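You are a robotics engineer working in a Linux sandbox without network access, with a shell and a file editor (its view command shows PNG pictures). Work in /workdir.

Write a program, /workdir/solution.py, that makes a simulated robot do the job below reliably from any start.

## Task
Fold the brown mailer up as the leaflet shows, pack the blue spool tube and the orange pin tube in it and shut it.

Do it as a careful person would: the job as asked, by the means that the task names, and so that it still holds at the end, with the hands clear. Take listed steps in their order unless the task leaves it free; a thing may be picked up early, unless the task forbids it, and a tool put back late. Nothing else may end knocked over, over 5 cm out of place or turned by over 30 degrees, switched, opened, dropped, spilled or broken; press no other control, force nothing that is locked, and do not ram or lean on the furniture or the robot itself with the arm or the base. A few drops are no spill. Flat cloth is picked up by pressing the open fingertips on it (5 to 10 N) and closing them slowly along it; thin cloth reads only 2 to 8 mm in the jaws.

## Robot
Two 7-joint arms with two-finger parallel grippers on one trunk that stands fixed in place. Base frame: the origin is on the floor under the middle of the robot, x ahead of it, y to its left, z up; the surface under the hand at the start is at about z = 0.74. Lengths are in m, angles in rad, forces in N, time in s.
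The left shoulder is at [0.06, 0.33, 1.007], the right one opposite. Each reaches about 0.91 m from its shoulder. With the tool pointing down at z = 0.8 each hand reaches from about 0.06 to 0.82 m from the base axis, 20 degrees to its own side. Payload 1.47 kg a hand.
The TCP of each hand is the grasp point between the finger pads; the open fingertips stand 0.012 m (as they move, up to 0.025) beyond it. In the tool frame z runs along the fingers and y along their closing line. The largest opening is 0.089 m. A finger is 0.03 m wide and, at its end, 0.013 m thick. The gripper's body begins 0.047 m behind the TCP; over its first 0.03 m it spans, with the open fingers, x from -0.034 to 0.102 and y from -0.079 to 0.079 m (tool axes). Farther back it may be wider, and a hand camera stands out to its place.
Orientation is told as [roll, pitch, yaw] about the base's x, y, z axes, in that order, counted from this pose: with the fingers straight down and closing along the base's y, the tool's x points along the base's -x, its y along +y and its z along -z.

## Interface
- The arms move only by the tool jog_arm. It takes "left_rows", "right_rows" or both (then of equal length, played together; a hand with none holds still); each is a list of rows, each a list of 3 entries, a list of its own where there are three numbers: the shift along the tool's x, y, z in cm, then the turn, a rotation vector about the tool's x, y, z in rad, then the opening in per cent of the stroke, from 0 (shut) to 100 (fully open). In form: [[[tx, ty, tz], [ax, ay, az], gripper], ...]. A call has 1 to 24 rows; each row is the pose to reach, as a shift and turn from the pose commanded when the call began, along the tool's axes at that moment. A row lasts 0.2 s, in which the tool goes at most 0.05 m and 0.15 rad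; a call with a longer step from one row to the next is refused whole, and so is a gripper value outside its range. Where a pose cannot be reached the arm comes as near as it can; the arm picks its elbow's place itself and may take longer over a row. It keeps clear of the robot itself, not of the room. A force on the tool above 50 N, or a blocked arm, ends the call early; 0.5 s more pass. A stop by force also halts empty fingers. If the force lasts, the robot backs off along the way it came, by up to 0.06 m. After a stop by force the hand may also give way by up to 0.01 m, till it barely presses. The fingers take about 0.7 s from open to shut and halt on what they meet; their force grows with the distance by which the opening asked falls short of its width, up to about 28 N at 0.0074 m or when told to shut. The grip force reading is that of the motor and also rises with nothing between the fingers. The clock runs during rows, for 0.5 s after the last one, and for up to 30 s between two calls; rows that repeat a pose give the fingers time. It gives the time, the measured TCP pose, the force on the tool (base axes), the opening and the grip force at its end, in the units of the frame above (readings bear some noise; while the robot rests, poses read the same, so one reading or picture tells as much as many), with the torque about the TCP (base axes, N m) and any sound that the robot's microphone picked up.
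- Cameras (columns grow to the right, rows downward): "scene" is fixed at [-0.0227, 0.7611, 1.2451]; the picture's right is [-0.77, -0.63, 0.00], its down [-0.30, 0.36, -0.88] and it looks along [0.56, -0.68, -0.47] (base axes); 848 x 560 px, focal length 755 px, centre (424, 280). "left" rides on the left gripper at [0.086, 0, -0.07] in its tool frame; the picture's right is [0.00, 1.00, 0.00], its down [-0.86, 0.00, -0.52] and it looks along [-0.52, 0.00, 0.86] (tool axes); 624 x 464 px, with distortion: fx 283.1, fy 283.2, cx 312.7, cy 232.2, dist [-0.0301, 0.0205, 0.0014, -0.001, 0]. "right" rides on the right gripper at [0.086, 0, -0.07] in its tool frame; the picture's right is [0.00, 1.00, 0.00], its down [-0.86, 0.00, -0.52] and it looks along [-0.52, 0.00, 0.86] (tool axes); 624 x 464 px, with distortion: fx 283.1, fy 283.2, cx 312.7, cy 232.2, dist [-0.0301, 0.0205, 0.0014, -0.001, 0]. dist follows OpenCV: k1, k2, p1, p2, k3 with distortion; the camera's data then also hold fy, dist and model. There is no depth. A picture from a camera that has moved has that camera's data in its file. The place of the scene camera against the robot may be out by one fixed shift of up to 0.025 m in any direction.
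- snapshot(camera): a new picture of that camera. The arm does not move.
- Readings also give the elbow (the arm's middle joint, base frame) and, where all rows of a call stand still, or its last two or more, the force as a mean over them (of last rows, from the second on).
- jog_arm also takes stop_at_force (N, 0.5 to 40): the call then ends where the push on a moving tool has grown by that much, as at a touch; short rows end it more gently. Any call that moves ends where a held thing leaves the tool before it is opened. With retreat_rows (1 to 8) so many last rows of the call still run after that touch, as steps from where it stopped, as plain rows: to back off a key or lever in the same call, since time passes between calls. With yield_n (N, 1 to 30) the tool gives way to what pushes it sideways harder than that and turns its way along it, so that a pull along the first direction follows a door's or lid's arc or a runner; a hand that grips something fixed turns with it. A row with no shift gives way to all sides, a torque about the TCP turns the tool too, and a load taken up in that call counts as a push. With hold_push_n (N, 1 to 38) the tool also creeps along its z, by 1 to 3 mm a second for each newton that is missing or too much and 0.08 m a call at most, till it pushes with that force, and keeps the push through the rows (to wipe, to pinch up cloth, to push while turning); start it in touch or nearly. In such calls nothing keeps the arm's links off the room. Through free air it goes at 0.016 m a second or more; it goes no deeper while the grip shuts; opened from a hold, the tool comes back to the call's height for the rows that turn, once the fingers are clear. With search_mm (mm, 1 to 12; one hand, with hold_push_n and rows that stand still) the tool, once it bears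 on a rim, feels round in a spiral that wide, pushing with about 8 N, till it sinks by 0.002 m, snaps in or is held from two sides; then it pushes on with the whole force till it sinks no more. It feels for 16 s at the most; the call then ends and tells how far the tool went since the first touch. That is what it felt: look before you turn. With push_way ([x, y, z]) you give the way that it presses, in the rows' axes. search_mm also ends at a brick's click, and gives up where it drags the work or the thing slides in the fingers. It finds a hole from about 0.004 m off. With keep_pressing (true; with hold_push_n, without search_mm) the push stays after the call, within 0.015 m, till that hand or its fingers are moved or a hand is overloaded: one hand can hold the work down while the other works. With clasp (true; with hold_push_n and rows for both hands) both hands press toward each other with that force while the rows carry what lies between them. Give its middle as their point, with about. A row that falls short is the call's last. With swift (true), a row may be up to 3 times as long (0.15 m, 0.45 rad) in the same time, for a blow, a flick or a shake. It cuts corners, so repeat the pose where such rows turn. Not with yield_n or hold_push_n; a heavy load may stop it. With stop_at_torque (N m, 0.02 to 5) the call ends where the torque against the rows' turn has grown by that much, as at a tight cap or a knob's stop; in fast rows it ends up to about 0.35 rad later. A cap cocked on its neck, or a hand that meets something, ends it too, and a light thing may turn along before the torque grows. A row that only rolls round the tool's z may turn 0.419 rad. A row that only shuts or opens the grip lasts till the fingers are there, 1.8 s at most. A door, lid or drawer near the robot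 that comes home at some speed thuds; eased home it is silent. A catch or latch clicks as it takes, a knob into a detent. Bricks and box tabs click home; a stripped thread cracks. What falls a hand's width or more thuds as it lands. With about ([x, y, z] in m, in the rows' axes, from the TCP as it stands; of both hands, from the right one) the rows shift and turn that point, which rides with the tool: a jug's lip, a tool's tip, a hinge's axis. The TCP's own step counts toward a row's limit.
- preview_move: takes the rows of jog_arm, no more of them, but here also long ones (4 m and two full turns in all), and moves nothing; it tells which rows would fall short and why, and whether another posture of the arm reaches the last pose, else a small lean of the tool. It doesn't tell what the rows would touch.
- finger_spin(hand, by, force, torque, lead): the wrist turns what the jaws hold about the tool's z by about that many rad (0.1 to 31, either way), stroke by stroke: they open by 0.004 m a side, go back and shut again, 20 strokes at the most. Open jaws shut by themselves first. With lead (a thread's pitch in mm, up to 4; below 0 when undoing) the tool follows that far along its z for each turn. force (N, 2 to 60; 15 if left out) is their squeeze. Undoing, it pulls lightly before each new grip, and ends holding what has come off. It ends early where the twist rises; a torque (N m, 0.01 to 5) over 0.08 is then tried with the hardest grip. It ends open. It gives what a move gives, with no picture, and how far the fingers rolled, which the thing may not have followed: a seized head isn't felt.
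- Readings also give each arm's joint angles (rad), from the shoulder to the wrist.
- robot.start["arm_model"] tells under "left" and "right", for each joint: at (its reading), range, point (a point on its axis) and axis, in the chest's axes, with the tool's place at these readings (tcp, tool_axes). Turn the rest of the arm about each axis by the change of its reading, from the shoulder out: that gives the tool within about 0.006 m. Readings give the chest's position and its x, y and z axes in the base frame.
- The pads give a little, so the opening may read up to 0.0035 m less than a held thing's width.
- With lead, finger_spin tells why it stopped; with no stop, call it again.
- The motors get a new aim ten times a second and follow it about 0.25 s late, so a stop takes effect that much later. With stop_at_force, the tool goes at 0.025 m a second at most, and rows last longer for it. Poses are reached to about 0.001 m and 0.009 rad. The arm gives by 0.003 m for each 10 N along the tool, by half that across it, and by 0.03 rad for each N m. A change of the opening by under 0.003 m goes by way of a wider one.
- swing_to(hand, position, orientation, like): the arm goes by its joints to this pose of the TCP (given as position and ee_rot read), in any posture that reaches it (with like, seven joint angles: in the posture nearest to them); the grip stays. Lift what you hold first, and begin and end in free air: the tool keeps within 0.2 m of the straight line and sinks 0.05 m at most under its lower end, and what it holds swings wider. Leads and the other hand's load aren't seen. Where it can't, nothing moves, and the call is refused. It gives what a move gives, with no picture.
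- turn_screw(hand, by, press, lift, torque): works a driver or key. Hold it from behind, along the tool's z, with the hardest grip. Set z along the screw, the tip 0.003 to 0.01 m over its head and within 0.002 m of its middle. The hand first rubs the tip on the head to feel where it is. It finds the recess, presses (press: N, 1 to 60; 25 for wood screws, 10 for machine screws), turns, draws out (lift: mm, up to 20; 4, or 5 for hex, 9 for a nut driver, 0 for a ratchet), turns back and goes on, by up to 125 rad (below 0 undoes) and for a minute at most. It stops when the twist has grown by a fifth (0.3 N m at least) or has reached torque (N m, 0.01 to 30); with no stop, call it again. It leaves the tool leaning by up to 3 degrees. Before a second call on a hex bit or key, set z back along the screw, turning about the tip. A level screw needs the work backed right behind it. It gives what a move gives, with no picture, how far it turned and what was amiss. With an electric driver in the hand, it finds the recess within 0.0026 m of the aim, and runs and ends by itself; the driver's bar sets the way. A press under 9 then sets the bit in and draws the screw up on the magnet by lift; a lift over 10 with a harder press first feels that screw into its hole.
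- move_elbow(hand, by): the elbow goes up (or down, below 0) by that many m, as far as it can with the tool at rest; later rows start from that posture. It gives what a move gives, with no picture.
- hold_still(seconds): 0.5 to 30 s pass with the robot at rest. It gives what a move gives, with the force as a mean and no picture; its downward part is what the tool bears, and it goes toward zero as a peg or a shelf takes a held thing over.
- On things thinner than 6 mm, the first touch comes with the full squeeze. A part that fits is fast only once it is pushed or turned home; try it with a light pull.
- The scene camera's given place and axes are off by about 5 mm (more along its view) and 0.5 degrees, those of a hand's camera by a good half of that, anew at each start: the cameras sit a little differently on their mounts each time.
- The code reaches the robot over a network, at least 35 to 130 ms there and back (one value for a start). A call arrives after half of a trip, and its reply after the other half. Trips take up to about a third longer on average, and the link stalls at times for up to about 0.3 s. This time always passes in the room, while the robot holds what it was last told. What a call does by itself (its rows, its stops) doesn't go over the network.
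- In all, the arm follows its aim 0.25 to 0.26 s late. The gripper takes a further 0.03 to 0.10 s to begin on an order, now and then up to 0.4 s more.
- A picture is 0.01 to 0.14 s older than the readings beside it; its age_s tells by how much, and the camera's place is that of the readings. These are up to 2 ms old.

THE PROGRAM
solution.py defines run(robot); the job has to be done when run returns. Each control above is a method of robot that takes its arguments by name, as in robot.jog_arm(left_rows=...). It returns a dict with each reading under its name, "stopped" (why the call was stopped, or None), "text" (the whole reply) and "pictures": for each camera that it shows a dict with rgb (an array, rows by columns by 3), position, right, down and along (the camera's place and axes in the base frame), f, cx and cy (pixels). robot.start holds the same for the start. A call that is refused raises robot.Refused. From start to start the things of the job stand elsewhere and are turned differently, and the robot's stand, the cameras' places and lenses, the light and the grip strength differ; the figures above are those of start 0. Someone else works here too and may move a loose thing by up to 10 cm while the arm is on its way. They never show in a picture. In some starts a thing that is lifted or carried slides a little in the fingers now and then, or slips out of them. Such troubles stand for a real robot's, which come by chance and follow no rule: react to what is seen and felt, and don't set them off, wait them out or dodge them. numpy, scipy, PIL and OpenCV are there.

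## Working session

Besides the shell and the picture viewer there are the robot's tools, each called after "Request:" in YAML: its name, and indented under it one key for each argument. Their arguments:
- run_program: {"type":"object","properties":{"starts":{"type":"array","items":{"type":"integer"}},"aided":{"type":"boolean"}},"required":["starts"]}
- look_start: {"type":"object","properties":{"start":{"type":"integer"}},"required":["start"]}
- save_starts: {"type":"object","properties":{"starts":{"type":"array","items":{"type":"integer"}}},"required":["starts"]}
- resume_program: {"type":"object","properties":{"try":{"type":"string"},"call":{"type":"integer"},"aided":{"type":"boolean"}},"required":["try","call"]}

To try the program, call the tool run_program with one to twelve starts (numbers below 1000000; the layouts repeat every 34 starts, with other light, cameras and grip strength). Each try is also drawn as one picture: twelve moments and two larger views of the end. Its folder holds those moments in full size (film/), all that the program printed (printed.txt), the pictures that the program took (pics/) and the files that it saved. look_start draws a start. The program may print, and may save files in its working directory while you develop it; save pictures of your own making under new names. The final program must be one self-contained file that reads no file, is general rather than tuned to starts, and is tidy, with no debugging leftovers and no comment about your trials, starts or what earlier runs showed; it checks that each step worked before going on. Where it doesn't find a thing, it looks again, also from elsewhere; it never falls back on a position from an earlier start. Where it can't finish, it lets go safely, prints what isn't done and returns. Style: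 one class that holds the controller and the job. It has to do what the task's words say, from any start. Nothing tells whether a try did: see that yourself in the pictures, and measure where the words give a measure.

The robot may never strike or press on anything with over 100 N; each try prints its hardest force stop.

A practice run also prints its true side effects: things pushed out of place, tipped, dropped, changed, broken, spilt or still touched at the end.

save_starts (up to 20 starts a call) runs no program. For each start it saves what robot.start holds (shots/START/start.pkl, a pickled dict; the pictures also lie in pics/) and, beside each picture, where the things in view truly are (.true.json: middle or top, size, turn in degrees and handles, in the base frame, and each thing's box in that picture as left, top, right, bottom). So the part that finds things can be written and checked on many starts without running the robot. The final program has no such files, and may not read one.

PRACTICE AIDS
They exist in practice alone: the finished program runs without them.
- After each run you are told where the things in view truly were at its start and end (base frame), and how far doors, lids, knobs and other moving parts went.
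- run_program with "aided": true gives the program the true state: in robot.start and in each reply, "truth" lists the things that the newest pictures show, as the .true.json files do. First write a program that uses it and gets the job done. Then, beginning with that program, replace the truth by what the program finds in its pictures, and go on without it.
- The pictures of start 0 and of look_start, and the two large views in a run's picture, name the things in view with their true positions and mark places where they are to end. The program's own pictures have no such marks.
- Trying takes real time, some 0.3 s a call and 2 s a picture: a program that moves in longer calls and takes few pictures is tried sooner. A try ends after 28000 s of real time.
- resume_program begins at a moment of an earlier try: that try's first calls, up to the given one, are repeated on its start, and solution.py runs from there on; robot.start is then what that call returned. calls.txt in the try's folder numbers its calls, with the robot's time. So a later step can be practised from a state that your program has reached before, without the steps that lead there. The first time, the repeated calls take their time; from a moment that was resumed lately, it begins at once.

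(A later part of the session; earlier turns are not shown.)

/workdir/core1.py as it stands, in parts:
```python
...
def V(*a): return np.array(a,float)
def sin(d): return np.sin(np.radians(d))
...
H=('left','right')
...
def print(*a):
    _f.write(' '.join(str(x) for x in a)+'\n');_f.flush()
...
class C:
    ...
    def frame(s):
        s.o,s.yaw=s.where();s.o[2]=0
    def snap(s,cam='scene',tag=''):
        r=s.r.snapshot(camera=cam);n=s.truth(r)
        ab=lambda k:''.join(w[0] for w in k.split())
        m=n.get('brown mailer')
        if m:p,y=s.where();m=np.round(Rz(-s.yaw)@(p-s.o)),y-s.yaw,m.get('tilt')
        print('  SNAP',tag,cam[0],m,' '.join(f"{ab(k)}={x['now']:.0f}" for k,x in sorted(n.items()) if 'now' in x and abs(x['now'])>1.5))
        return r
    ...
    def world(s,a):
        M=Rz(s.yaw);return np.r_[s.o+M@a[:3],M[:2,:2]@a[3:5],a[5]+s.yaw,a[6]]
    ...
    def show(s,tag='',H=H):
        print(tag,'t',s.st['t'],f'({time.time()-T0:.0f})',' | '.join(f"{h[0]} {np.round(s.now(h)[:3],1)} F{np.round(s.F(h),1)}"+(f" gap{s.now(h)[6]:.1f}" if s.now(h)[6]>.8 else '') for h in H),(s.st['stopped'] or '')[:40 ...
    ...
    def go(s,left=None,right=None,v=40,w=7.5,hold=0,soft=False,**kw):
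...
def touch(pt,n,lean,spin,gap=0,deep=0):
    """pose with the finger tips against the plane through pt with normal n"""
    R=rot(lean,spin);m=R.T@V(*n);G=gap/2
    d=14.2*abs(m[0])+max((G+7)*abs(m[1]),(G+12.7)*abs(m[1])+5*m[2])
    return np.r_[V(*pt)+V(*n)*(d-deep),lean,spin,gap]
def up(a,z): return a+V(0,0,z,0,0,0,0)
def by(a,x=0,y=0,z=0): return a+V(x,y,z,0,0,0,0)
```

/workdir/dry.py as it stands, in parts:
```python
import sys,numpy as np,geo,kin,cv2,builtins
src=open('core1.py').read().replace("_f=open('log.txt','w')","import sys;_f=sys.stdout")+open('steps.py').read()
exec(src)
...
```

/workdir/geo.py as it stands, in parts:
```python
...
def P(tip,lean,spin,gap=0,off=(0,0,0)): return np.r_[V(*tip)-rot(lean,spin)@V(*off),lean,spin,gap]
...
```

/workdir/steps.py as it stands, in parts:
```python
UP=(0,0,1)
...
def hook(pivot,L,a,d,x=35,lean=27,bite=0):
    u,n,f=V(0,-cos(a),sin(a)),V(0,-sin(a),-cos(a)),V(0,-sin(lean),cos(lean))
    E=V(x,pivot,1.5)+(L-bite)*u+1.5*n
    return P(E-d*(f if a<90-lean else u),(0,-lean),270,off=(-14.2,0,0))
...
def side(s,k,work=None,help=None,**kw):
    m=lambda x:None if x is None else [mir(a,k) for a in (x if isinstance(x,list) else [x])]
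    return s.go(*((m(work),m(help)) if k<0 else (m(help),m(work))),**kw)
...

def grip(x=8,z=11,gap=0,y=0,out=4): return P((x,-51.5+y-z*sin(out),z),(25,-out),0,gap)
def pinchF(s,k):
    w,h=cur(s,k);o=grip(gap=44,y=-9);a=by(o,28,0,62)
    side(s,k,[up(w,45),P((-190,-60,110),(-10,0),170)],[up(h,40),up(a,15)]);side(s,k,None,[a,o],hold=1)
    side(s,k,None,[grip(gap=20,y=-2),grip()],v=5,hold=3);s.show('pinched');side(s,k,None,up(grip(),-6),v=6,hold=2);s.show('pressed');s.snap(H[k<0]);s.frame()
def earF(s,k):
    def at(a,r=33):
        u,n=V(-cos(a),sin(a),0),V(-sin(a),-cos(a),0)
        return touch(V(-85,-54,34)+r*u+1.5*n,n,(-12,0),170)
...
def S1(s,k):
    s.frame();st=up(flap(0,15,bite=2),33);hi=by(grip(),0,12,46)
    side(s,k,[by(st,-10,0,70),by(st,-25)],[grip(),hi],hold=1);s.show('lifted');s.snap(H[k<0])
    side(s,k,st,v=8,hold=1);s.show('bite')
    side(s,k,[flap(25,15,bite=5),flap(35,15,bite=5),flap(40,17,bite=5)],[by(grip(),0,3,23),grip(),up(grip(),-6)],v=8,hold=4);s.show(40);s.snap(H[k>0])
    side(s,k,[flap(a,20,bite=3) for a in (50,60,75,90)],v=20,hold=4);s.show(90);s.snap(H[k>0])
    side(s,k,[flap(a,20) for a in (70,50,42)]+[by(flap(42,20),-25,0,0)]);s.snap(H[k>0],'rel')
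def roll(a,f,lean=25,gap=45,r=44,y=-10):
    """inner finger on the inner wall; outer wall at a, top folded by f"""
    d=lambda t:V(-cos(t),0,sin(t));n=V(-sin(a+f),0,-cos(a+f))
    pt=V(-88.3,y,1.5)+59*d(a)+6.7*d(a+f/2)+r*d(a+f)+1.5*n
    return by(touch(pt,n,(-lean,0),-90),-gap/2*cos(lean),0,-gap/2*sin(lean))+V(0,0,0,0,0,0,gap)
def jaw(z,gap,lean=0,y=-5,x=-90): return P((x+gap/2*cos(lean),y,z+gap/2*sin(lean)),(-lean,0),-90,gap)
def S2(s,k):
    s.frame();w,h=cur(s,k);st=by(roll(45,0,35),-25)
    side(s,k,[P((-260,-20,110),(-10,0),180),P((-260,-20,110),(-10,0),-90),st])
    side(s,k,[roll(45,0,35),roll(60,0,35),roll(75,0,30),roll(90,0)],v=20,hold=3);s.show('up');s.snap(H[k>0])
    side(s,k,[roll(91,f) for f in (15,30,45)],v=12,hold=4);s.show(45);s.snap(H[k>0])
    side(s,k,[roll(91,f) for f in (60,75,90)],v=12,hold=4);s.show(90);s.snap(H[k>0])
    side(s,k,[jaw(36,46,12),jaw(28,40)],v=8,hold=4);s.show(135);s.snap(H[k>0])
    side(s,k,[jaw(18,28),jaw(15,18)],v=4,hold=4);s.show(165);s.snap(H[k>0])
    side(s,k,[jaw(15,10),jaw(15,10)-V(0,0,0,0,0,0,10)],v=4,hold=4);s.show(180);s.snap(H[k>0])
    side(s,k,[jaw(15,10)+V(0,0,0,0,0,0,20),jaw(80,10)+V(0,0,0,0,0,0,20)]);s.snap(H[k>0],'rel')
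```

View /workdir/start0/pics/000_scene.png

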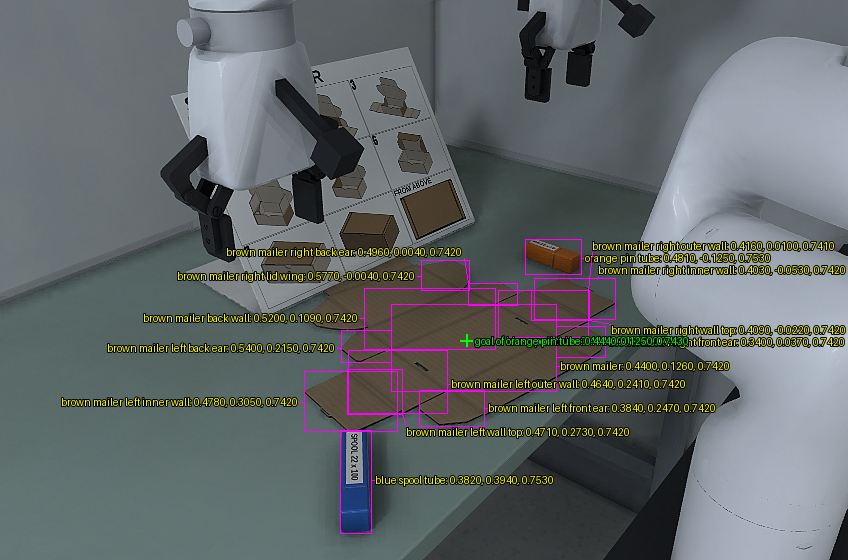

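```bash
cd /workdir && ls runs | tail -8 && ls runs/027_start25 runs/027_start25/pics runs/027_start25/film && cat runs/027_start25/log.txt && cat runs/027_start25/calls.txt | cut -c1-100 | tail -30; ls view
```

```text
020_start25
021_start0
022_start25
023_start25
024_start25
025_start25
026_start25
027_start25
runs/027_start25:
calls.txt
film
film.png
log.txt
pics
printed.txt
solution.py

runs/027_start25/film:
00_19s.png
01_25s.png
02_32s.png
03_38s.png
04_44s.png
05_49s.png
06_63s.png
07_69s.png
08_74s.png
09_80s.png
10_82s.png
11_82s.png

runs/027_start25/pics:
018_left.json
018_left.png
026_right.json
026_right.png
028_right.json
028_right.png
030_right.json
030_right.png
033_left.json
033_left.png
036_left.json
036_left.png
041_right.json
041_right.png
044_right.json
044_right.png
046_right.json
046_right.png
054_left.json
054_left.png
056_left.json
056_left.png
059_left.json
059_left.png
065_left.json
065_left.png
068_left.json
068_left.png
070_left.json
070_left.png
071_scene.json
071_scene.png
  SNAP  l (array([-39., 414.,   2.]), 1.0, 0) 
hold t 28.4 (14) l [16.1 89.4  8.1] F[-5.2 -6.5 18.4] | r [  33.9 -128.5  -19.2] F[ 1.3 -0.3  0.3]  
bite t 29.8 (17) l [16.7 90.1  7.8] F[-3.1 -4.8 18.4] | r [  34.8 -114.3  -19.3] F[ 0.2 -2.8 -0.4]  
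30 t 31.8 (22) l [17.  91.   8.7] F[-4.2 -2.9 19.1] | r [ 34.5 -91.1  54.6] F[ 0.1 -3.4 -1.3]  
  SNAP  r (array([ 2.,  9., 31.]), 0.0, 26) bw=19 fw=6 l=7
62 t 33.9 (29) l [17.1 91.1  8.7] F[-3.3 -2.5 19.2] | r [ 35.  -24.4 108.7] F[ 0.3 -1.2  0.4]  
  SNAP  r (array([ 2., 28., 52.]), 0.0, 58) bw=52 fw=4 l=6
  SNAP rel r (array([ 2.,  6., 20.]), 0.0, 20) bw=20
  SNAP  l (array([ 2.,  6., 20.]), 0.0, 20) bw=20
down t 40.6 (45) l [ 1.  20.1  7.4] F[-5.7 -4.6 19.1] | r [  34.1 -147.1   17.9] F[ 0.9  0.1 -0.4]  
  SNAP  l (array([3., 3., 1.]), 0.0, 0) bw=19
bite t 43.5 (51) l [-1.1 19.5  7.7] F[-3.1 -0.  17.7] | r [  34.8 -113.5  -20. ] F[ 2.1 -5.8  0.9]  
60 t 45.5 (56) l [-0.9 20.9  9.1] F[-2.8  0.7 20.2] | r [ 34.  -90.1  31.2] F[ 0.1 -4.  -1.5]  
  SNAP  r (array([2., 4., 6.]), 0.0, 5) bw=19 fw=46 low=2
over t 48.8 (66) l [-2.6 17.3  7.5] F[ 0.2  2.7 16.1] | r [ 34.  -30.7  25. ] F[ 2.4 -6.3  5.4]  
  SNAP  r (array([0., 0., 1.]), 1.0, 0) bw=19 fw=140 lfe=-9 rfe=-9
  SNAP rel r (array([0., 0., 1.]), 1.0, 0) bw=19 fw=71
hold t 63.3 (96) l [-116.4 -101.5   10.8] F[ 0.4 -0.2 -0.1] | r [3.9 5.4 8.2] F[ 3.1 -5.8 18. ]  
80 t 65.4 (101) l [-113.   -23.7    9.5] F[-12.7  -2.7   2.9] | r [ 7.8 15.   8.9] F[ 7.7  5.4 16.4]  
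  SNAP  l (array([ 2., 17.,  2.]), -12.0, 0) bw=18 fw=102 lfe=18 low=-2
165 t 67.3 (108) l [-59.8 -33.   10.4] F[-0.4 -0.5  1.8] | r [ 6.2 13.1  8.5] F[ 5.6  5.4 15.8]  
  SNAP  l (array([12., 24.,  1.]), -24.0, 0) bw=18 fw=96 lfe=3
  SNAP rel l (array([13., 25.,  1.]), -28.0, 0) bw=18 fw=71 lfe=3
bite t 74.1 (126) l [-225.7  -20.1    0.8] F[-5.5 -1.8 -0.3] | r [ -1.2 -15.2   8.2] F[ 1.2  4.1 16.2]  
30 t 77.7 (135) l [-202.5  -19.8   52.6] F[-0.4 -0.9 -0.6] | r [ -1.  -15.9   8.4] F[ 2.8  2.7 16.1]  
  SNAP  l (array([ 0., -1.,  1.]), 0.0, 0) bw=18 fw=71 lfe=3
90 t 80.2 (140) l [-102.7  -19.7   94. ] F[ 0.1 -0.2  0.3] | r [ -1.  -16.    8.4] F[ 3.3  4.6 16. ]  
  SNAP  l (array([ 0., -1.,  1.]), 0.0, 0) bw=18 fw=71 lfe=3
  SNAP rel l (array([ 0., -1.,  1.]), 0.0, 0) bw=18 fw=71 lfe=3
  SNAP  s (array([ 0., -1.,  1.]), 0.0, 0) bw=18 fw=71 lfe=3
27 40.6 s jog_arm
28 40.7 s snapshot
29 42.1 s jog_arm
30 43.5 s jog_arm
31 45.5 s jog_arm
32 45.5 s snapshot
33 48.8 s jog_arm
34 48.8 s snapshot
35 50.6 s jog_arm
36 50.7 s snapshot
37 56.9 s jog_arm
38 60.5 s jog_arm
39 61.9 s jog_arm
40 63.3 s jog_arm
41 65.4 s jog_arm
42 65.5 s snapshot
43 67.3 s jog_arm
44 67.4 s snapshot
45 68.8 s jog_arm
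46 68.9 s snapshot
47 71.5 s jog_arm
48 72.7 s jog_arm
49 74.1 s jog_arm
50 77.7 s jog_arm
51 77.8 s snapshot
52 80.2 s jog_arm
53 80.2 s snapshot
54 81.8 s jog_arm
55 81.9 s snapshot
56 82.0 s snapshot
m.png
```

View /workdir/runs/027_start25/film.png

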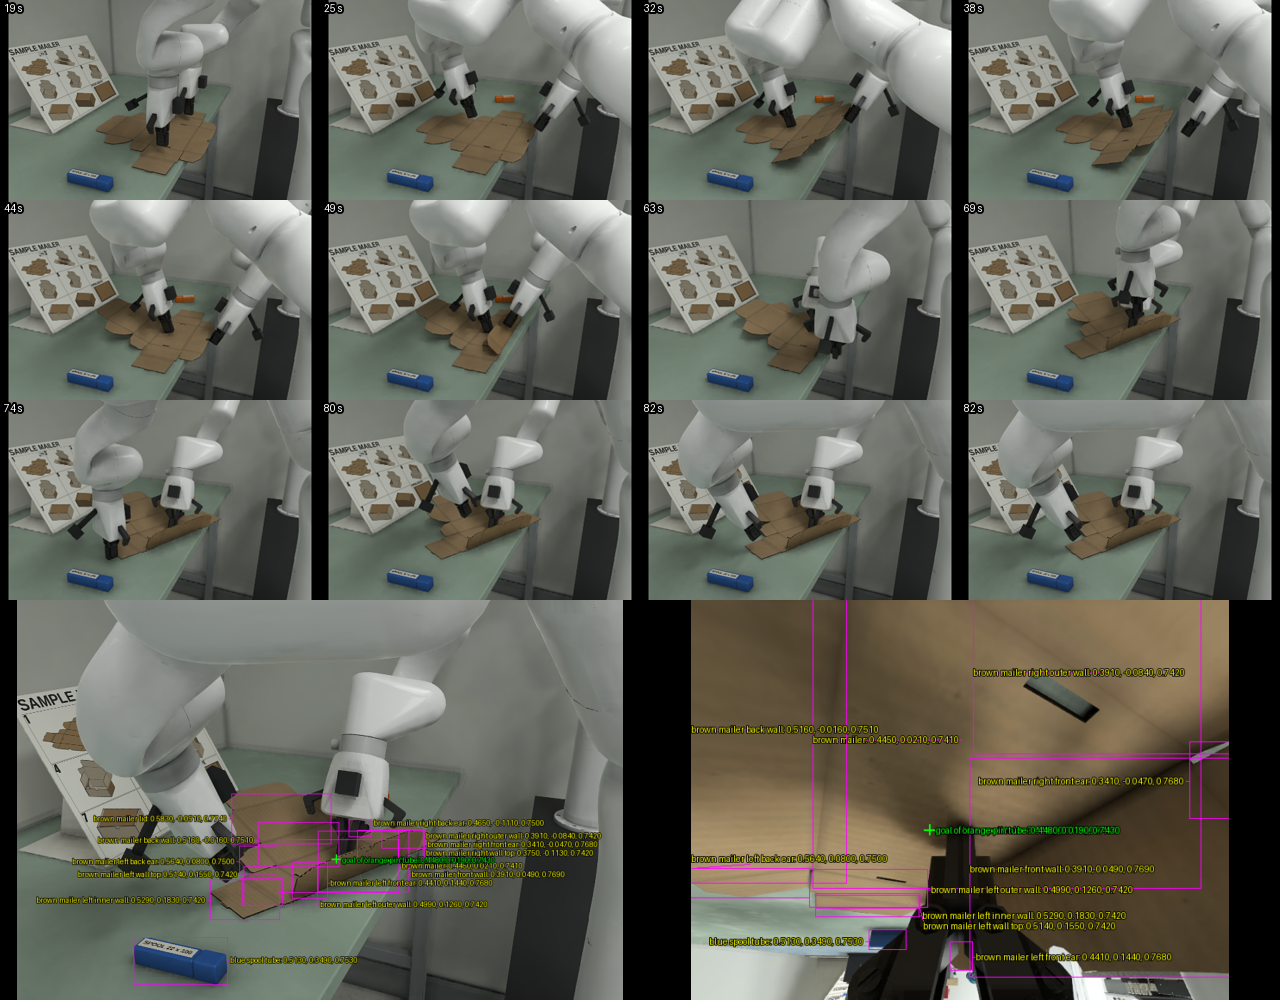

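```bash
cd /workdir && ls pics | head -30; ls runs/00[1-5]*/pics | head -60; cat mont.py; cat rect.py; cat kin.py
```

```text
runs/003_start0/pics:
000_left.json
000_left.png
000_right.json
000_right.png
000_scene.json
000_scene.png
003_right.json
003_right.png
005_right.json
005_right.png
008_right.json
008_right.png
010_right.json
010_right.png
011_scene.json
011_scene.png

runs/004_start14/pics:
000_left.json
000_left.png
000_right.json
000_right.png
000_scene.json
000_scene.png
002_right.json
002_right.png
003_scene.json
003_scene.png
030_right.json
030_right.png
031_scene.json
031_scene.png
036_scene.json
036_scene.png
041_scene.json
041_scene.png
044_scene.json
044_scene.png
046_scene.json
046_scene.png

runs/005_start25/pics:
000_left.json
000_left.png
000_right.json
000_right.png
000_scene.json
000_scene.png
002_scene.json
002_scene.png
005_scene.json
005_scene.png
023_right.json
023_right.png
025_right.json
025_right.png
026_scene.json
026_scene.png
044_right.json
import sys,cv2,numpy as np
# mont.py cols scale [crop x0,y0,x1,y1|-] files...
cols=int(sys.argv[1]);sc=float(sys.argv[2]);crop=sys.argv[3];fs=sys.argv[4:]
ims=[]
for f in fs:
    a=cv2.imread(f)
    if crop!='-' and a.shape[1]>700:
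        x0,y0,x1,y1=map(int,crop.split(','));a=a[y0:y1,x0:x1]
    a=cv2.resize(a,None,fx=sc,fy=sc,interpolation=cv2.INTER_CUBIC if sc>1 else cv2.INTER_AREA)
    a=(255*(a/255.)**0.7).astype('u1')
    cv2.putText(a,f.split('/')[-1][:-4],(3,14),0,0.5,(0,255,255),1);ims.append(a)
h=max(a.shape[0] for a in ims);w=max(a.shape[1] for a in ims)
out=np.zeros((h*((len(ims)+cols-1)//cols),w*cols,3),'u1')
for i,a in enumerate(ims): out[i//cols*h:i//cols*h+a.shape[0],i%cols*w:i%cols*w+a.shape[1]]=a
cv2.imwrite('/workdir/view/m.png',out)
import cv2,json,numpy as np
def load(f):
    c=json.load(open(f.replace('.png','.json'))); c['bgr']=cv2.imread(f); return c
def proj(c,P):
    P=np.asarray(P,float)-np.array(c['position'])
    z=P@np.array(c['along']);x=P@np.array(c['right'])/z;y=P@np.array(c['down'])/z
    if 'dist' in c:
        k1,k2,p1,p2,k3=c['dist'];r2=x*x+y*y;s=1+k1*r2+k2*r2*r2+k3*r2**3
        x,y=x*s+2*p1*x*y+p2*(r2+2*x*x),y*s+p1*(r2+2*y*y)+2*p2*x*y
    return np.stack([c['f']*x+c['cx'],c.get('fy',c['f'])*y+c['cy']],-1),z
def ortho(c,cen,yaw,xr,yr,z,res):
    xs=np.arange(xr[0],xr[1],res);ys=np.arange(yr[1],yr[0],-res)
    X,Y=np.meshgrid(xs,ys);a=np.radians(yaw)
    P=np.stack([cen[0]+X*np.cos(a)-Y*np.sin(a),cen[1]+X*np.sin(a)+Y*np.cos(a),X*0+z],-1)
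    uv,d=proj(c,P);uv[d<0.01]=-10
    return cv2.remap(c['bgr'],uv[...,0].astype('f4'),uv[...,1].astype('f4'),cv2.INTER_CUBIC)
import numpy as np
from scipy.spatial.transform import Rotation as Rot
LO=np.array([-3.054,-2.024,-3.054,-0.052,-3.054,-1.658,-3.054]);HI=np.array([3.054,2.059,3.054,3.159,3.054,3.106,3.054])
OFF=np.array([[0,0,0],[0,0,0],[0,0,.293],[.0525,0,0],[-.0775,0,.3425],[0,0,0],[-.076,0,.097]])
def rz(a):c,s=np.cos(a),np.sin(a);return np.array([[c,-s,0],[s,c,0],[0,0,1.]])
def ry(a):c,s=np.cos(a),np.sin(a);return np.array([[c,0,s],[0,1.,0],[-s,0,c]])
def fk(h,q):
    sg=-1 if h=='left' else 1
    p=np.array([.06,-.33*sg,1.007]);R=np.eye(3);P=[];A=[];Rs=[]
    for j in range(7):
        p=p+R@OFF[j];P.append(p)
        A.append(R[:,1] if j%2 else R[:,2]*sg)
        R=R@(ry(q[j]) if j%2 else rz(sg*q[j]));Rs.append(R)
    return p+R[:,2]*.1498,R@np.diag([-1.,-1,1]),np.array(P),np.array(A),Rs
def ik(h,p,R,q,n=60,k=0.3):
    q=np.array(q,float)
    for i in range(n):
        t,Q,P,A,_=fk(h,q)
        e=np.r_[p-t,0.3*Rot.from_matrix(R@Q.T).as_rotvec()]
        J=np.vstack([np.cross(A,t-P).T,0.3*A.T])
        Ji=J.T@np.linalg.inv(J@J.T+1e-5*np.eye(6))
        g=np.zeros(7);g[2]=-q[2]*k
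        d=Ji@e+(np.eye(7)-Ji@J)@g
        d*=min(1,0.3/(abs(d).max()+1e-9));q=np.clip(q+d,LO,HI)
        if abs(d).max()<2e-4:break
    t,Q,P,A,_=fk(h,q)
    return q,np.linalg.norm(p-t)+0.3*Rot.from_matrix(R@Q.T).magnitude()
if __name__=='__main__':
    print(fk('left',[-1.159, -0.319, 0.913, 2.185, 0.274, 1.169, 2.761])[:2],fk('right',[0.492, 0.003, 0.098, 1.883, 0.0, 1.255, -2.552])[:2])
```

```bash
cd /workdir && python3 - <<'E'
import re
t=open('steps.py').read()
t=t.replace("def grip(x=8,z=11,gap=0,y=0,out=4): return P((x,-51.5+y-z*sin(out),z),(25,-out),0,gap)","def grip(x=35,z=16,gap=0,y=0,out=2): return P((x,-51.5+y-z*sin(out),z),(12,-out),0,gap)")
t=t.replace("a=by(o,28,0,62)","a=by(o,13,0,62)")
t=t.replace("(-lean,0),-90)","(-lean,0),90)").replace("(-lean,0),-90,gap)","(-lean,0),90,gap)").replace("P((-260,-20,110),(-10,0),-90)","P((-260,-20,110),(-10,0),90)")
open('steps.py','w').write(t)
E
python3 dry.py "s=D(P((0,18,-6),(0,20),90),by(hook(-51.5,58.4,65,14),30,-10,50),{'fw':71,'bw':19});pinchF(s,-1);s.A['fw']=88;earF(s,-1);s.A['lfe']=85;S1(s,-1);S2(s,-1)"
```

```text
1     l412 q[ 0.2 -0.5 -0.   2.8  0.2  0.8  1.5]
3   r[-9.2, fw, finger] 
-- 3 pinched
4   r[-11.8, fw, finger] 
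-- 4 pressed
5     l412 q[ 0.5 -0.2 -0.   2.9  0.5  0.4  1.5]
-- 5 free
6  l[-3.0, lfe, finger]   l412 q[ 0.5 -0.1 -0.   2.8  0.5  0.4  1.4]
-- 6 40
-- 7 100
8 hh 23 motor   
-- 8 168
9 hh 16 motor   
-- 10 lifted
-- 11 bite
-- 12 40
-- 13 90
-- 16 up
-- 17 45
-- 18 90
19 hh 9 body   
-- 19 135
20 hh 11 body   
-- 20 165
21 hh 21 body l[-3.4, lfe, finger]  
-- 21 180
22 hh 21 motor   
```

```bash
cd /workdir && cat > j.py <<'E'
def over(s,top,wait):
    s.go(right=[by(hook(-51.5,58.4,65,14),0,-10,10)]+[hook(-51.5,58.4,a,12) for a in (65,75,90,105,120,135,top)],v=20,hold=2);s.show('over');s.snap('right')
    if wait:s.st=s.r.hold_still(seconds=wait);s.show('wait')
    s.go(right=[hook(-51.5,58.4,a,14) for a in (120,95,70)]+[by(hook(-51.5,58.4,65,14),0,-10,10),by(hook(-51.5,58.4,65,14),30,-10,50)]);s.snap('right','rel')
def job(s):
    s.snap('left');s.frame();s.at['left']=s.world(up(touch((0,18,3),UP,(0,20),90),-9))
    over(s,143,15);over(s,143,0)
    pinchF(s,-1);earF(s,-1);S1(s,-1);S2(s,-1);s.snap()
E
cat core1.py steps.py j.py > solution.py
```

```text
(no output)
```

Request:
resume_program:
  try: "027_start25"
  call: 36
  aided: true

```text
start 25: the program ran to its end; ended at 135 s after 50 calls; force stops 0; side effects: sample box is still touched; sample box front is still touched; picture: runs/028_start25/film.png
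truly, at the start (base frame, m): brown mailer middle [0.514, -0.014, 0.741], turned -81.0 degrees; blue spool tube middle [0.513, 0.349, 0.753], turned -176.0 degrees; brown mailer inside top [0.518, -0.013, 0.743], turned -81.0 degrees; orange pin tube middle [0.488, -0.274, 0.753], turned 28.0 degrees; brown mailer left inner wall middle [0.485, 0.166, 0.741], turned to -0.0 degrees (shut 90.0, open 0.0); brown mailer left wall top middle [0.49, 0.135, 0.741], turned to -0.0 degrees (shut 90.0, open 0.0); brown mailer left back ear middle [0.576, 0.105, 0.741], turned to 0.0 degrees (shut 90.0, open 0.0); brown mailer left outer wall middle [0.495, 0.102, 0.741], turned to -0.0 degrees (shut 90.0, open 0.0); brown mailer left lid wing middle [0.657, 0.109, 0.741], turned to 0.0 degrees (shut 90.0, open 0.0); brown mailer right front ear middle [0.453, -0.133, 0.741], turned to -0.0 degrees (shut 90.0, open 0.0); brown mailer right wall top middle [0.539, -0.163, 0.741], turned to -0.0 degrees (shut 90.0, open 0.0); brown mailer right outer wall middle [0.534, -0.131, 0.741], turned to -0.0 degrees (shut 90.0, open 0.0); brown mailer right inner wall middle [0.544, -0.195, 0.741], turned to -0.0 degrees (shut 90.0, open 0.0); brown mailer front wall middle [0.435, -0.027, 0.741], turned to 0.0 degrees (shut 90.0, open 0.0); brown mailer left front ear middle [0.419, 0.079, 0.741], turned to -0.0 degrees (shut 90.0, open 0.0); brown mailer back wall middle [0.595, -0.001, 0.741], turned to -0.0 degrees (shut 90.0, open 0.0)
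truly, at the end (base frame, m): brown mailer middle [0.422, 0.034, 0.744], turned -88.0 degrees; blue spool tube middle [0.513, 0.349, 0.753], turned -176.0 degrees; brown mailer inside top [0.427, 0.035, 0.745], turned -88.0 degrees; orange pin tube middle [0.488, -0.274, 0.753], turned 28.0 degrees; brown mailer front wall middle [0.37, 0.033, 0.774], turned to 86.3 degrees (shut 90.0, open 0.0); brown mailer left wall top middle [0.421, 0.12, 0.803], turned to 79.9 degrees (shut 90.0, open 0.0); brown mailer right front ear middle [0.373, -0.074, 0.774], turned to -0.3 degrees (shut 90.0, open 0.0); brown mailer left inner wall middle [0.421, 0.116, 0.775], turned to 99.3 degrees (shut 90.0, open 0.0); brown mailer left outer wall middle [0.42, 0.123, 0.773], turned to 89.6 degrees (shut 90.0, open 0.0); brown mailer left front ear middle [0.39, 0.119, 0.773], turned to 89.4 degrees (shut 90.0, open 0.0); brown mailer right outer wall middle [0.426, -0.084, 0.745], turned to 0.3 degrees (shut 90.0, open 0.0); brown mailer right wall top middle [0.427, -0.116, 0.746], turned to 0.4 degrees (shut 90.0, open 0.0); brown mailer left back ear middle [0.497, 0.144, 0.75], turned to 0.1 degrees (shut 90.0, open 0.0); brown mailer back wall middle [0.502, 0.037, 0.751], turned to 18.7 degrees (shut 90.0, open 0.0); brown mailer right back ear middle [0.504, -0.07, 0.752], turned to 0.1 degrees (shut 90.0, open 0.0); brown mailer right inner wall middle [0.428, -0.148, 0.746], turned to -0.0 degrees (shut 90.0, open 0.0)
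truly, parts that move: brown mailer left inner wall turns from 90 (shut) to 0 (open) degrees: -0 at the start, -0 to 106.4 on the way, 99.3 at the end; brown mailer left wall top turns from 90 (shut) to 0 (open) degrees: -0 at the start, -0 to 96.8 on the way, 79.9 at the end; brown mailer left back ear turns from 90 (shut) to 0 (open) degrees: 0 at the start, 0 to 0.1 on the way, 0.1 at the end; brown mailer left outer wall turns from 90 (shut) to 0 (open) degrees: -0 at the start, -0.1 to 91.2 on the way, 89.6 at the end; brown mailer left lid wing turns from 90 (shut) to 0 (open) degrees: 0 at the start, 0 to 0.3 on the way, 0.3 at the end; brown mailer right front ear turns from 90 (shut) to 0 (open) degrees: -0 at the start, -13.6 to 0.1 on the way, -0.3 at the end; brown mailer right wall top turns from 90 (shut) to 0 (open) degrees: -0 at the start, -0 to 0.4 on the way, 0.4 at the end; brown mailer right outer wall turns from 90 (shut) to 0 (open) degrees: -0 at the start, -0 to 1.3 on the way, 0.3 at the end
```

```bash
cd /workdir && cat runs/028_start25/log.txt; cat runs/028_start25/calls.txt | tail -52 | tr '\n' ';'
```

```text
  SNAP  l (array([-34., 421.,   1.]), 2.0, 0) bw=19 fw=71
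over t 52.9 (66) l [-3.1 17.   7.4] F[-2.2  1.4 16.3] | r [ 34.6 -29.1  25.6] F[ 2.1 -5.8  5.1]  
  SNAP  r (array([0., 0., 1.]), 0.0, 0) bw=19 fw=141 lfe=-13 rfe=-13
wait t 68.6 (92) l [-3.2 17.4  7.4] F[-0.8  2.1 16.7] | r [ 34.6 -28.5  25.6] F[ 0. -5.  4.]  
  SNAP rel r (array([0., 0., 1.]), 0.0, 0) bw=19 fw=84
over t 73.5 (105) l [-3.1 17.2  7.4] F[ 0.1  1.8 16.4] | r [ 34.6 -29.4  24.5] F[ 0.2 -6.7  5.7]  
  SNAP  r (array([0., 0., 1.]), 0.0, 0) bw=19 fw=142 lfe=-14 rfe=-14
  SNAP rel r (array([0., 0., 1.]), 0.0, 0) bw=19 fw=84
pinched t 88.2 (135) l [-197.3  -62.   109.7] F[-0.1  0.4 -0.4] | r [ 35.6 -51.7  15.9] F[-0.7  0.1  0.2] gap3.3  
pressed t 89.6 (139) l [-197.2  -62.   109.7] F[ 0.2  0.3 -1. ] | r [ 35.3 -50.6  10.5] F[ 0.9  0.5 -0.3] gap3.3  
  SNAP  r (array([0., 1., 4.]), 0.0, 3) bw=18 fw=85
free t 92.1 (147) l [-125.8  -89.    34.5] F[ 0.2 -0.4 -1. ] | r [ 35.3 -51.8  10.5] F[-0.1  0.3  0.2] gap3.3  
40 t 94.3 (152) l [-129.   -50.9   34.4] F[-1.1 -1.7 -1.6] | r [ 34.8 -51.6  10.2] F[0.  1.4 1. ] gap3.3  
  SNAP  l (array([0., 0., 4.]), -1.0, 2) bw=18 fw=85 lfe=19
100 t 96.3 (159) l [-100.7  -23.    34.5] F[-1.4  0.   0.3] | r [ 35.3 -52.2   9.7] F[ 1.6 -0.3  0.1] gap2.7  
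  SNAP  l (array([0., 0., 4.]), 0.0, 2) bw=18 fw=86 lfe=92
168 t 98.6 (167) l [-62.7 -33.9  34.6] F[0.3 1.9 0. ] | r [ 34.8 -52.8   9.8] F[ 0.2 -1.4  0.1] gap3.1  
  SNAP  l (array([-1., -1.,  4.]), 0.0, 2) bw=18 fw=86 lfe=172
  SNAP rel l (array([0., 0., 4.]), 0.0, 2) bw=18 fw=86 lfe=92
lifted t 102.4 (179) l [-244.7  -25.7   11.4] F[ 0.1  0.5 -0.7] | r [ 35.  -40.3  62.1] F[-0.4  0.2  0.1] gap3.1  
  SNAP  r (array([-1.,  8., 38.]), 0.0, 23) bw=18 fw=65 lfe=92
bite t 104.0 (184) l [-219.6  -26.8   12.5] F[-0.6 -0.1 -1. ] | r [ 35.  -40.4  61.9] F[ 0.3  0.4 -0.6] gap3.1  
40 t 107.2 (192) l [-188.8  -27.2   54.2] F[-0.7  0.1 -0.6] | r [ 35.1 -51.   10.2] F[1.1 0.6 0. ] gap2.5  
  SNAP  l (array([0., 1., 4.]), 0.0, 2) bw=19 fw=85 lfe=92 liw=7 low=29 lwt=8
90 t 110.1 (201) l [-108.2  -29.3   94. ] F[-1.1 -0.3  0.3] | r [ 34.9 -51.1  10.1] F[1.  0.2 1.3] gap3.2  
  SNAP  l (array([0., 1., 4.]), 0.0, 2) bw=19 fw=86 lfe=92 liw=5 low=83 lwt=6
  SNAP rel l (array([0., 0., 4.]), 0.0, 2) bw=19 fw=86 lfe=92 low=40
up t 119.3 (226) l [-125.6  -13.7  102. ] F[-0.3 -0.7  0.9] gap44.7 | r [ 34.9 -51.1  10.2] F[-0.3  0.1 -0.3] gap3.2  
  SNAP  l (array([0., 1., 4.]), 0.0, 2) bw=19 fw=85 lfe=92 liw=4 low=84 lwt=4
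45 t 122.0 (235) l [-82.7 -14.2  91.2] F[-1.8  0.7 -0.2] gap44.7 | r [ 35.2 -51.1  10.1] F[2.3 0.4 0.4] gap3.1  
  SNAP  l (array([0., 1., 4.]), 0.0, 2) bw=19 fw=85 lfe=98 liw=13 low=91 lwt=28
90 t 124.3 (242) l [-66.3 -13.2  60.9] F[-2.8 -0.2  4. ] gap45.8 | r [ 35.9 -51.2   9.1] F[ 3.3  0.6 -2.6] gap3.1  
  SNAP  l (array([1., 1., 3.]), -1.0, 2) bw=19 fw=86 lfe=108 liw=12 low=91 lwt=70
135 t 126.8 (249) l [-75.5  -9.3  28.5] F[0.4 0.4 1.8] gap39.8 | r [ 34.6 -51.1   9.8] F[ 0.3  1.2 -0.5] gap3.3  
  SNAP  l (array([-1.,  0.,  3.]), 0.0, 2) bw=19 fw=86 lfe=92 liw=46 low=89 lwt=97
165 t 129.2 (257) l [-82.3  -9.1  19.2] F[ 6.6 -1.1  7.6] gap21.8 | r [ 32.1 -51.5   8.5] F[-6.6  1.  -3.6] gap3.3  
  SNAP  l (array([-3.,  0.,  3.]), 0.0, 1) bw=19 fw=86 lfe=89 liw=76 low=89 lwt=88
180 t 131.3 (264) l [-87.5  -9.1  17.4] F[ 5.3 -2.   7.3] gap9.6 | r [ 32.9 -51.6   8.5] F[-4.7  1.4 -4.7] gap3.3  
  SNAP  l (array([-2.,  0.,  3.]), -1.0, 1) bw=19 fw=88 lfe=90 liw=106 low=90 lwt=74
  SNAP rel l (array([0., 0., 4.]), 0.0, 2) bw=19 fw=86 lfe=89 liw=99 low=90 lwt=80
  SNAP  s (array([0., 0., 4.]), 0.0, 2) bw=19 fw=86 lfe=89 liw=99 low=90 lwt=80
35 49.7 s jog_arm;36 49.8 s snapshot;37 49.9 s snapshot;38 52.9 s jog_arm;39 53.0 s snapshot;40 68.6 s hold_still;41 70.5 s jog_arm;42 70.5 s snapshot;43 73.5 s jog_arm;44 73.6 s snapshot;45 75.4 s jog_arm;46 75.5 s snapshot;47 81.4 s jog_arm;48 85.0 s jog_arm;49 86.4 s jog_arm;50 88.2 s jog_arm;51 89.6 s jog_arm;52 89.7 s snapshot;53 92.1 s jog_arm;54 94.3 s jog_arm;55 94.3 s snapshot;56 96.3 s jog_arm;57 96.4 s snapshot;58 98.6 s jog_arm;59 98.7 s snapshot;60 100.1 s jog_arm;61 100.2 s snapshot;62 102.4 s jog_arm;63 102.5 s snapshot;64 104.0 s jog_arm;65 107.2 s jog_arm;66 107.3 s snapshot;67 110.1 s jog_arm;68 110.2 s snapshot;69 111.6 s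 jog_arm;70 111.7 s snapshot;71 116.5 s jog_arm;72 119.3 s jog_arm;73 119.3 s snapshot;74 122.0 s jog_arm;75 122.0 s snapshot;76 124.3 s jog_arm;77 124.3 s snapshot;78 126.8 s jog_arm;79 126.8 s snapshot;80 129.2 s jog_arm;81 129.3 s snapshot;82 131.3 s jog_arm;83 131.4 s snapshot;84 134.5 s jog_arm;85 134.6 s snapshot;86 134.7 s snapshot;
```

View /workdir/runs/028_start25/film.png

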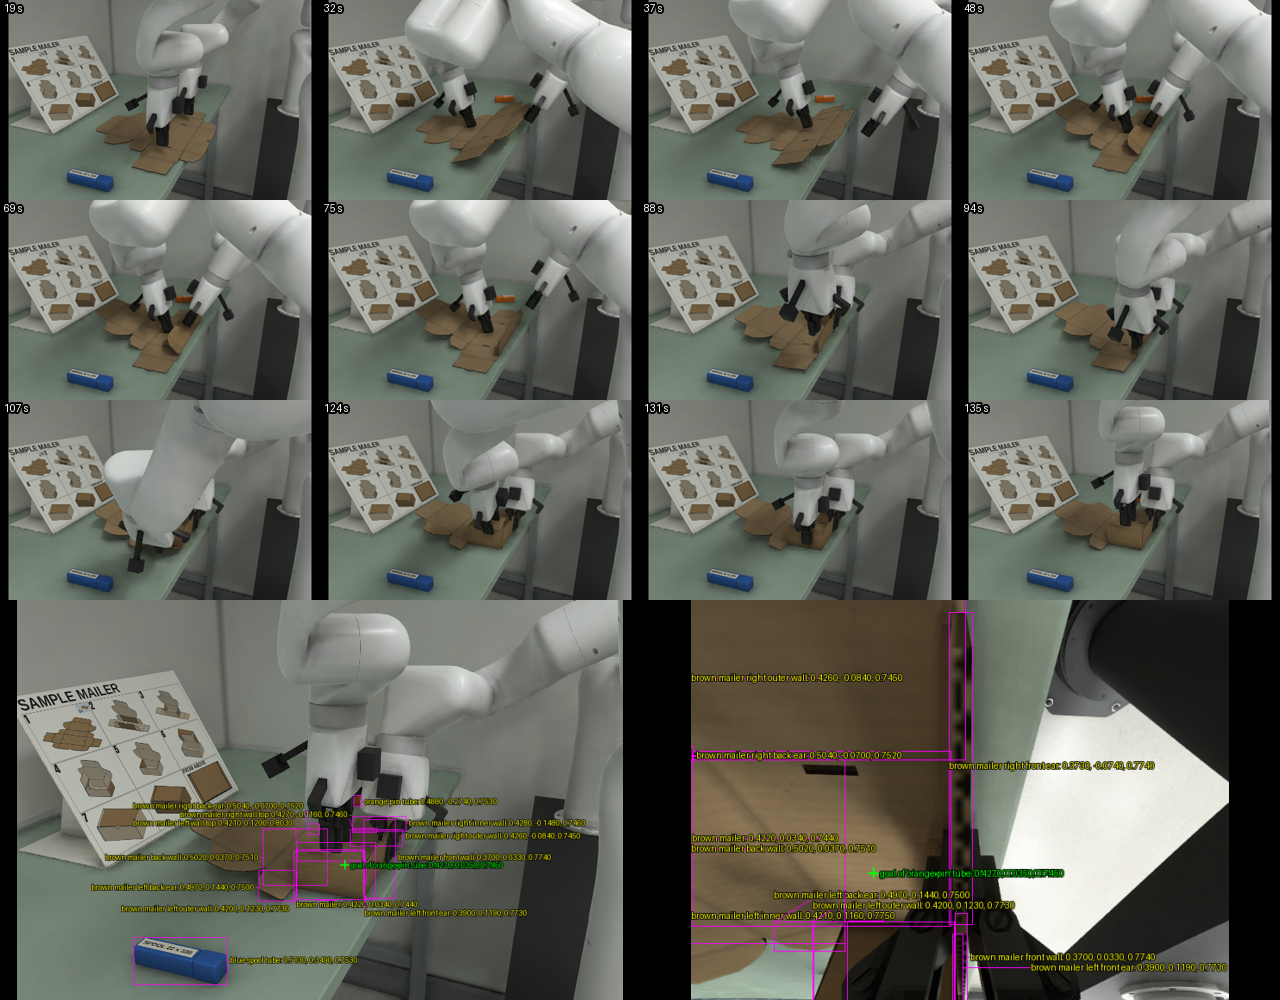

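```bash
cd /workdir
ls runs/028_start25/pics | grep png | tr '\n' ' '; cd runs/028_start25/pics; python3 /workdir/mont.py 3 0.75 200,150,824,560 $(ls *.png | tail -6)
```

```text
047_right.png 048_left.png 051_right.png 055_right.png 057_right.png 060_right.png 068_right.png 072_left.png 074_left.png 076_left.png 079_left.png 081_right.png 085_left.png 087_left.png 089_left.png 093_left.png 095_left.png 098_left.png 100_left.png 102_left.png 105_left.png 107_left.png 108_scene.png 
```

View /workdir/view/m.png

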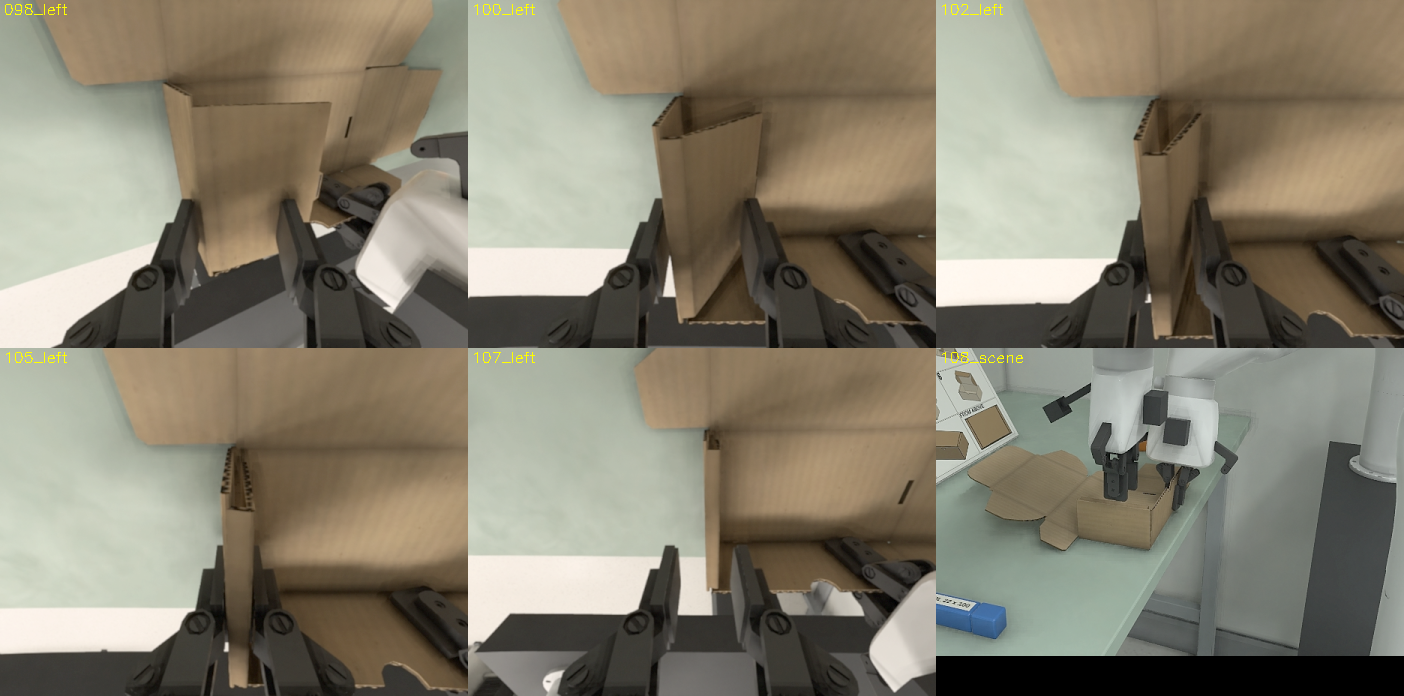

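```bash
cd /workdir && cat > j.py <<'E'
def job(s):
    print(list(s.st.keys()));print(s.st['text'])
    s.o=V(-34,421,0);s.yaw=2;s.at['right']=s.world(up(grip(),-6));s.at['left']=s.world(jaw(15,18))
    k=-1
    side(s,k,[jaw(17,12,x=-89),jaw(17,10,x=-89)-V(0,0,0,0,0,0,10)],v=4,hold=4);s.show(180);print(s.st['text']);s.snap(H[k>0])
    side(s,k,[jaw(15,10)+V(0,0,0,0,0,0,20),jaw(80,10)+V(0,0,0,0,0,0,20)]);s.snap(H[k>0],'rel')
    a=P((-84,-5,62),(0,0),90)
    side(s,k,up(a,10),hold=2)
    for z in (-3,-7,-12):
        side(s,k,up(a,z),v=3,hold=2);s.show(z);s.snap('left')
    side(s,k,up(a,40),hold=2);s.snap('left')
    side(s,k,None,[grip(gap=30),up(grip(gap=30),80)]);s.snap('left')
    s.r.hold_still(seconds=5);s.snap('left');print(s.T['left inner wall'],s.T['brown mailer'])
E
cat core1.py steps.py j.py > solution.py
```

```text
(no output)
```

Request:
resume_program:
  try: "028_start25"
  call: 81
  aided: true

```text
start 25: the program ran to its end; ended at 149 s after 17 calls; force stops 0; side effects: none; picture: runs/029_start25/film.png
truly, at the start (base frame, m): brown mailer middle [0.514, -0.014, 0.741], turned -81.0 degrees; blue spool tube middle [0.513, 0.349, 0.753], turned -176.0 degrees; brown mailer inside top [0.518, -0.013, 0.743], turned -81.0 degrees; orange pin tube middle [0.488, -0.274, 0.753], turned 28.0 degrees; brown mailer left inner wall middle [0.485, 0.166, 0.741], turned to -0.0 degrees (shut 90.0, open 0.0); brown mailer left wall top middle [0.49, 0.135, 0.741], turned to -0.0 degrees (shut 90.0, open 0.0); brown mailer left back ear middle [0.576, 0.105, 0.741], turned to 0.0 degrees (shut 90.0, open 0.0); brown mailer left outer wall middle [0.495, 0.102, 0.741], turned to -0.0 degrees (shut 90.0, open 0.0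); brown mailer left lid wing middle [0.657, 0.109, 0.741], turned to 0.0 degrees (shut 90.0, open 0.0); brown mailer right front ear middle [0.453, -0.133, 0.741], turned to -0.0 degrees (shut 90.0, open 0.0); brown mailer right wall top middle [0.539, -0.163, 0.741], turned to -0.0 degrees (shut 90.0, open 0.0); brown mailer right outer wall middle [0.534, -0.131, 0.741], turned to -0.0 degrees (shut 90.0, open 0.0); brown mailer right inner wall middle [0.544, -0.195, 0.741], turned to -0.0 degrees (shut 90.0, open 0.0); brown mailer front wall middle [0.435, -0.027, 0.741], turned to 0.0 degrees (shut 90.0, open 0.0); brown mailer left front ear middle [0.419, 0.079, 0.741], turned to -0.0 degrees (shut 90.0, open 0.0); brown mailer back wall middle [0.595, -0.001, 0.741], turned to -0.0 degrees (shut 90.0, open 0.0)
truly, at the end (base frame, m): brown mailer middle [0.414, 0.033, 0.758], turned -89.0 degrees; blue spool tube middle [0.513, 0.349, 0.753], turned -176.0 degrees; brown mailer inside top [0.419, 0.033, 0.758], turned -89.0 degrees; orange pin tube middle [0.488, -0.274, 0.753], turned 28.0 degrees; brown mailer left wall top middle [0.432, 0.119, 0.814], turned to 94.0 degrees (shut 90.0, open 0.0); brown mailer front wall middle [0.374, 0.033, 0.803], turned to 87.3 degrees (shut 90.0, open 0.0); brown mailer left front ear middle [0.394, 0.118, 0.795], turned to 89.4 degrees (shut 90.0, open 0.0); brown mailer left outer wall middle [0.423, 0.122, 0.786], turned to 89.5 degrees (shut 90.0, open 0.0); brown mailer left inner wall middle [0.423, 0.115, 0.786], turned to 85.3 degrees (shut 90.0, open 0.0); brown mailer right front ear middle [0.374, -0.075, 0.802], turned to -0.3 degrees (shut 90.0, open 0.0); brown mailer right outer wall middle [0.416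, -0.085, 0.758], turned to -0.0 degrees (shut 90.0, open 0.0); brown mailer left back ear middle [0.49, 0.141, 0.742], turned to 0.1 degrees (shut 90.0, open 0.0); brown mailer back wall middle [0.493, 0.034, 0.742], turned to 18.7 degrees (shut 90.0, open 0.0); brown mailer right inner wall middle [0.417, -0.15, 0.759], turned to -0.0 degrees (shut 90.0, open 0.0); brown mailer right back ear middle [0.493, -0.074, 0.742], turned to 0.1 degrees (shut 90.0, open 0.0); brown mailer left lid wing middle [0.571, 0.133, 0.742], turned to 0.3 degrees (shut 90.0, open 0.0)
truly, parts that move: brown mailer left inner wall turns from 90 (shut) to 0 (open) degrees: -0 at the start, -0 to 108.3 on the way, 85.3 at the end; brown mailer left wall top turns from 90 (shut) to 0 (open) degrees: -0 at the start, -0 to 97.8 on the way, 94 at the end; brown mailer left back ear turns from 90 (shut) to 0 (open) degrees: 0 at the start, 0 to 0.1 on the way, 0.1 at the end; brown mailer left outer wall turns from 90 (shut) to 0 (open) degrees: -0 at the start, -0 to 91 on the way, 89.5 at the end; brown mailer left lid wing turns from 90 (shut) to 0 (open) degrees: 0 at the start, 0 to 0.3 on the way, 0.3 at the end; brown mailer right front ear turns from 90 (shut) to 0 (open) degrees: -0 at the start, -13.6 to -0 on the way, -0.3 at the end; brown mailer right wall top turns from 90 (shut) to 0 (open) degrees: -0 at the start, -0 to 0.4 on the way, 0.4 at the end; brown mailer right outer wall turns from 90 (shut) to 0 (open) degrees: -0 at the start, -0 to 0.4 on the way, -0 at the end
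```

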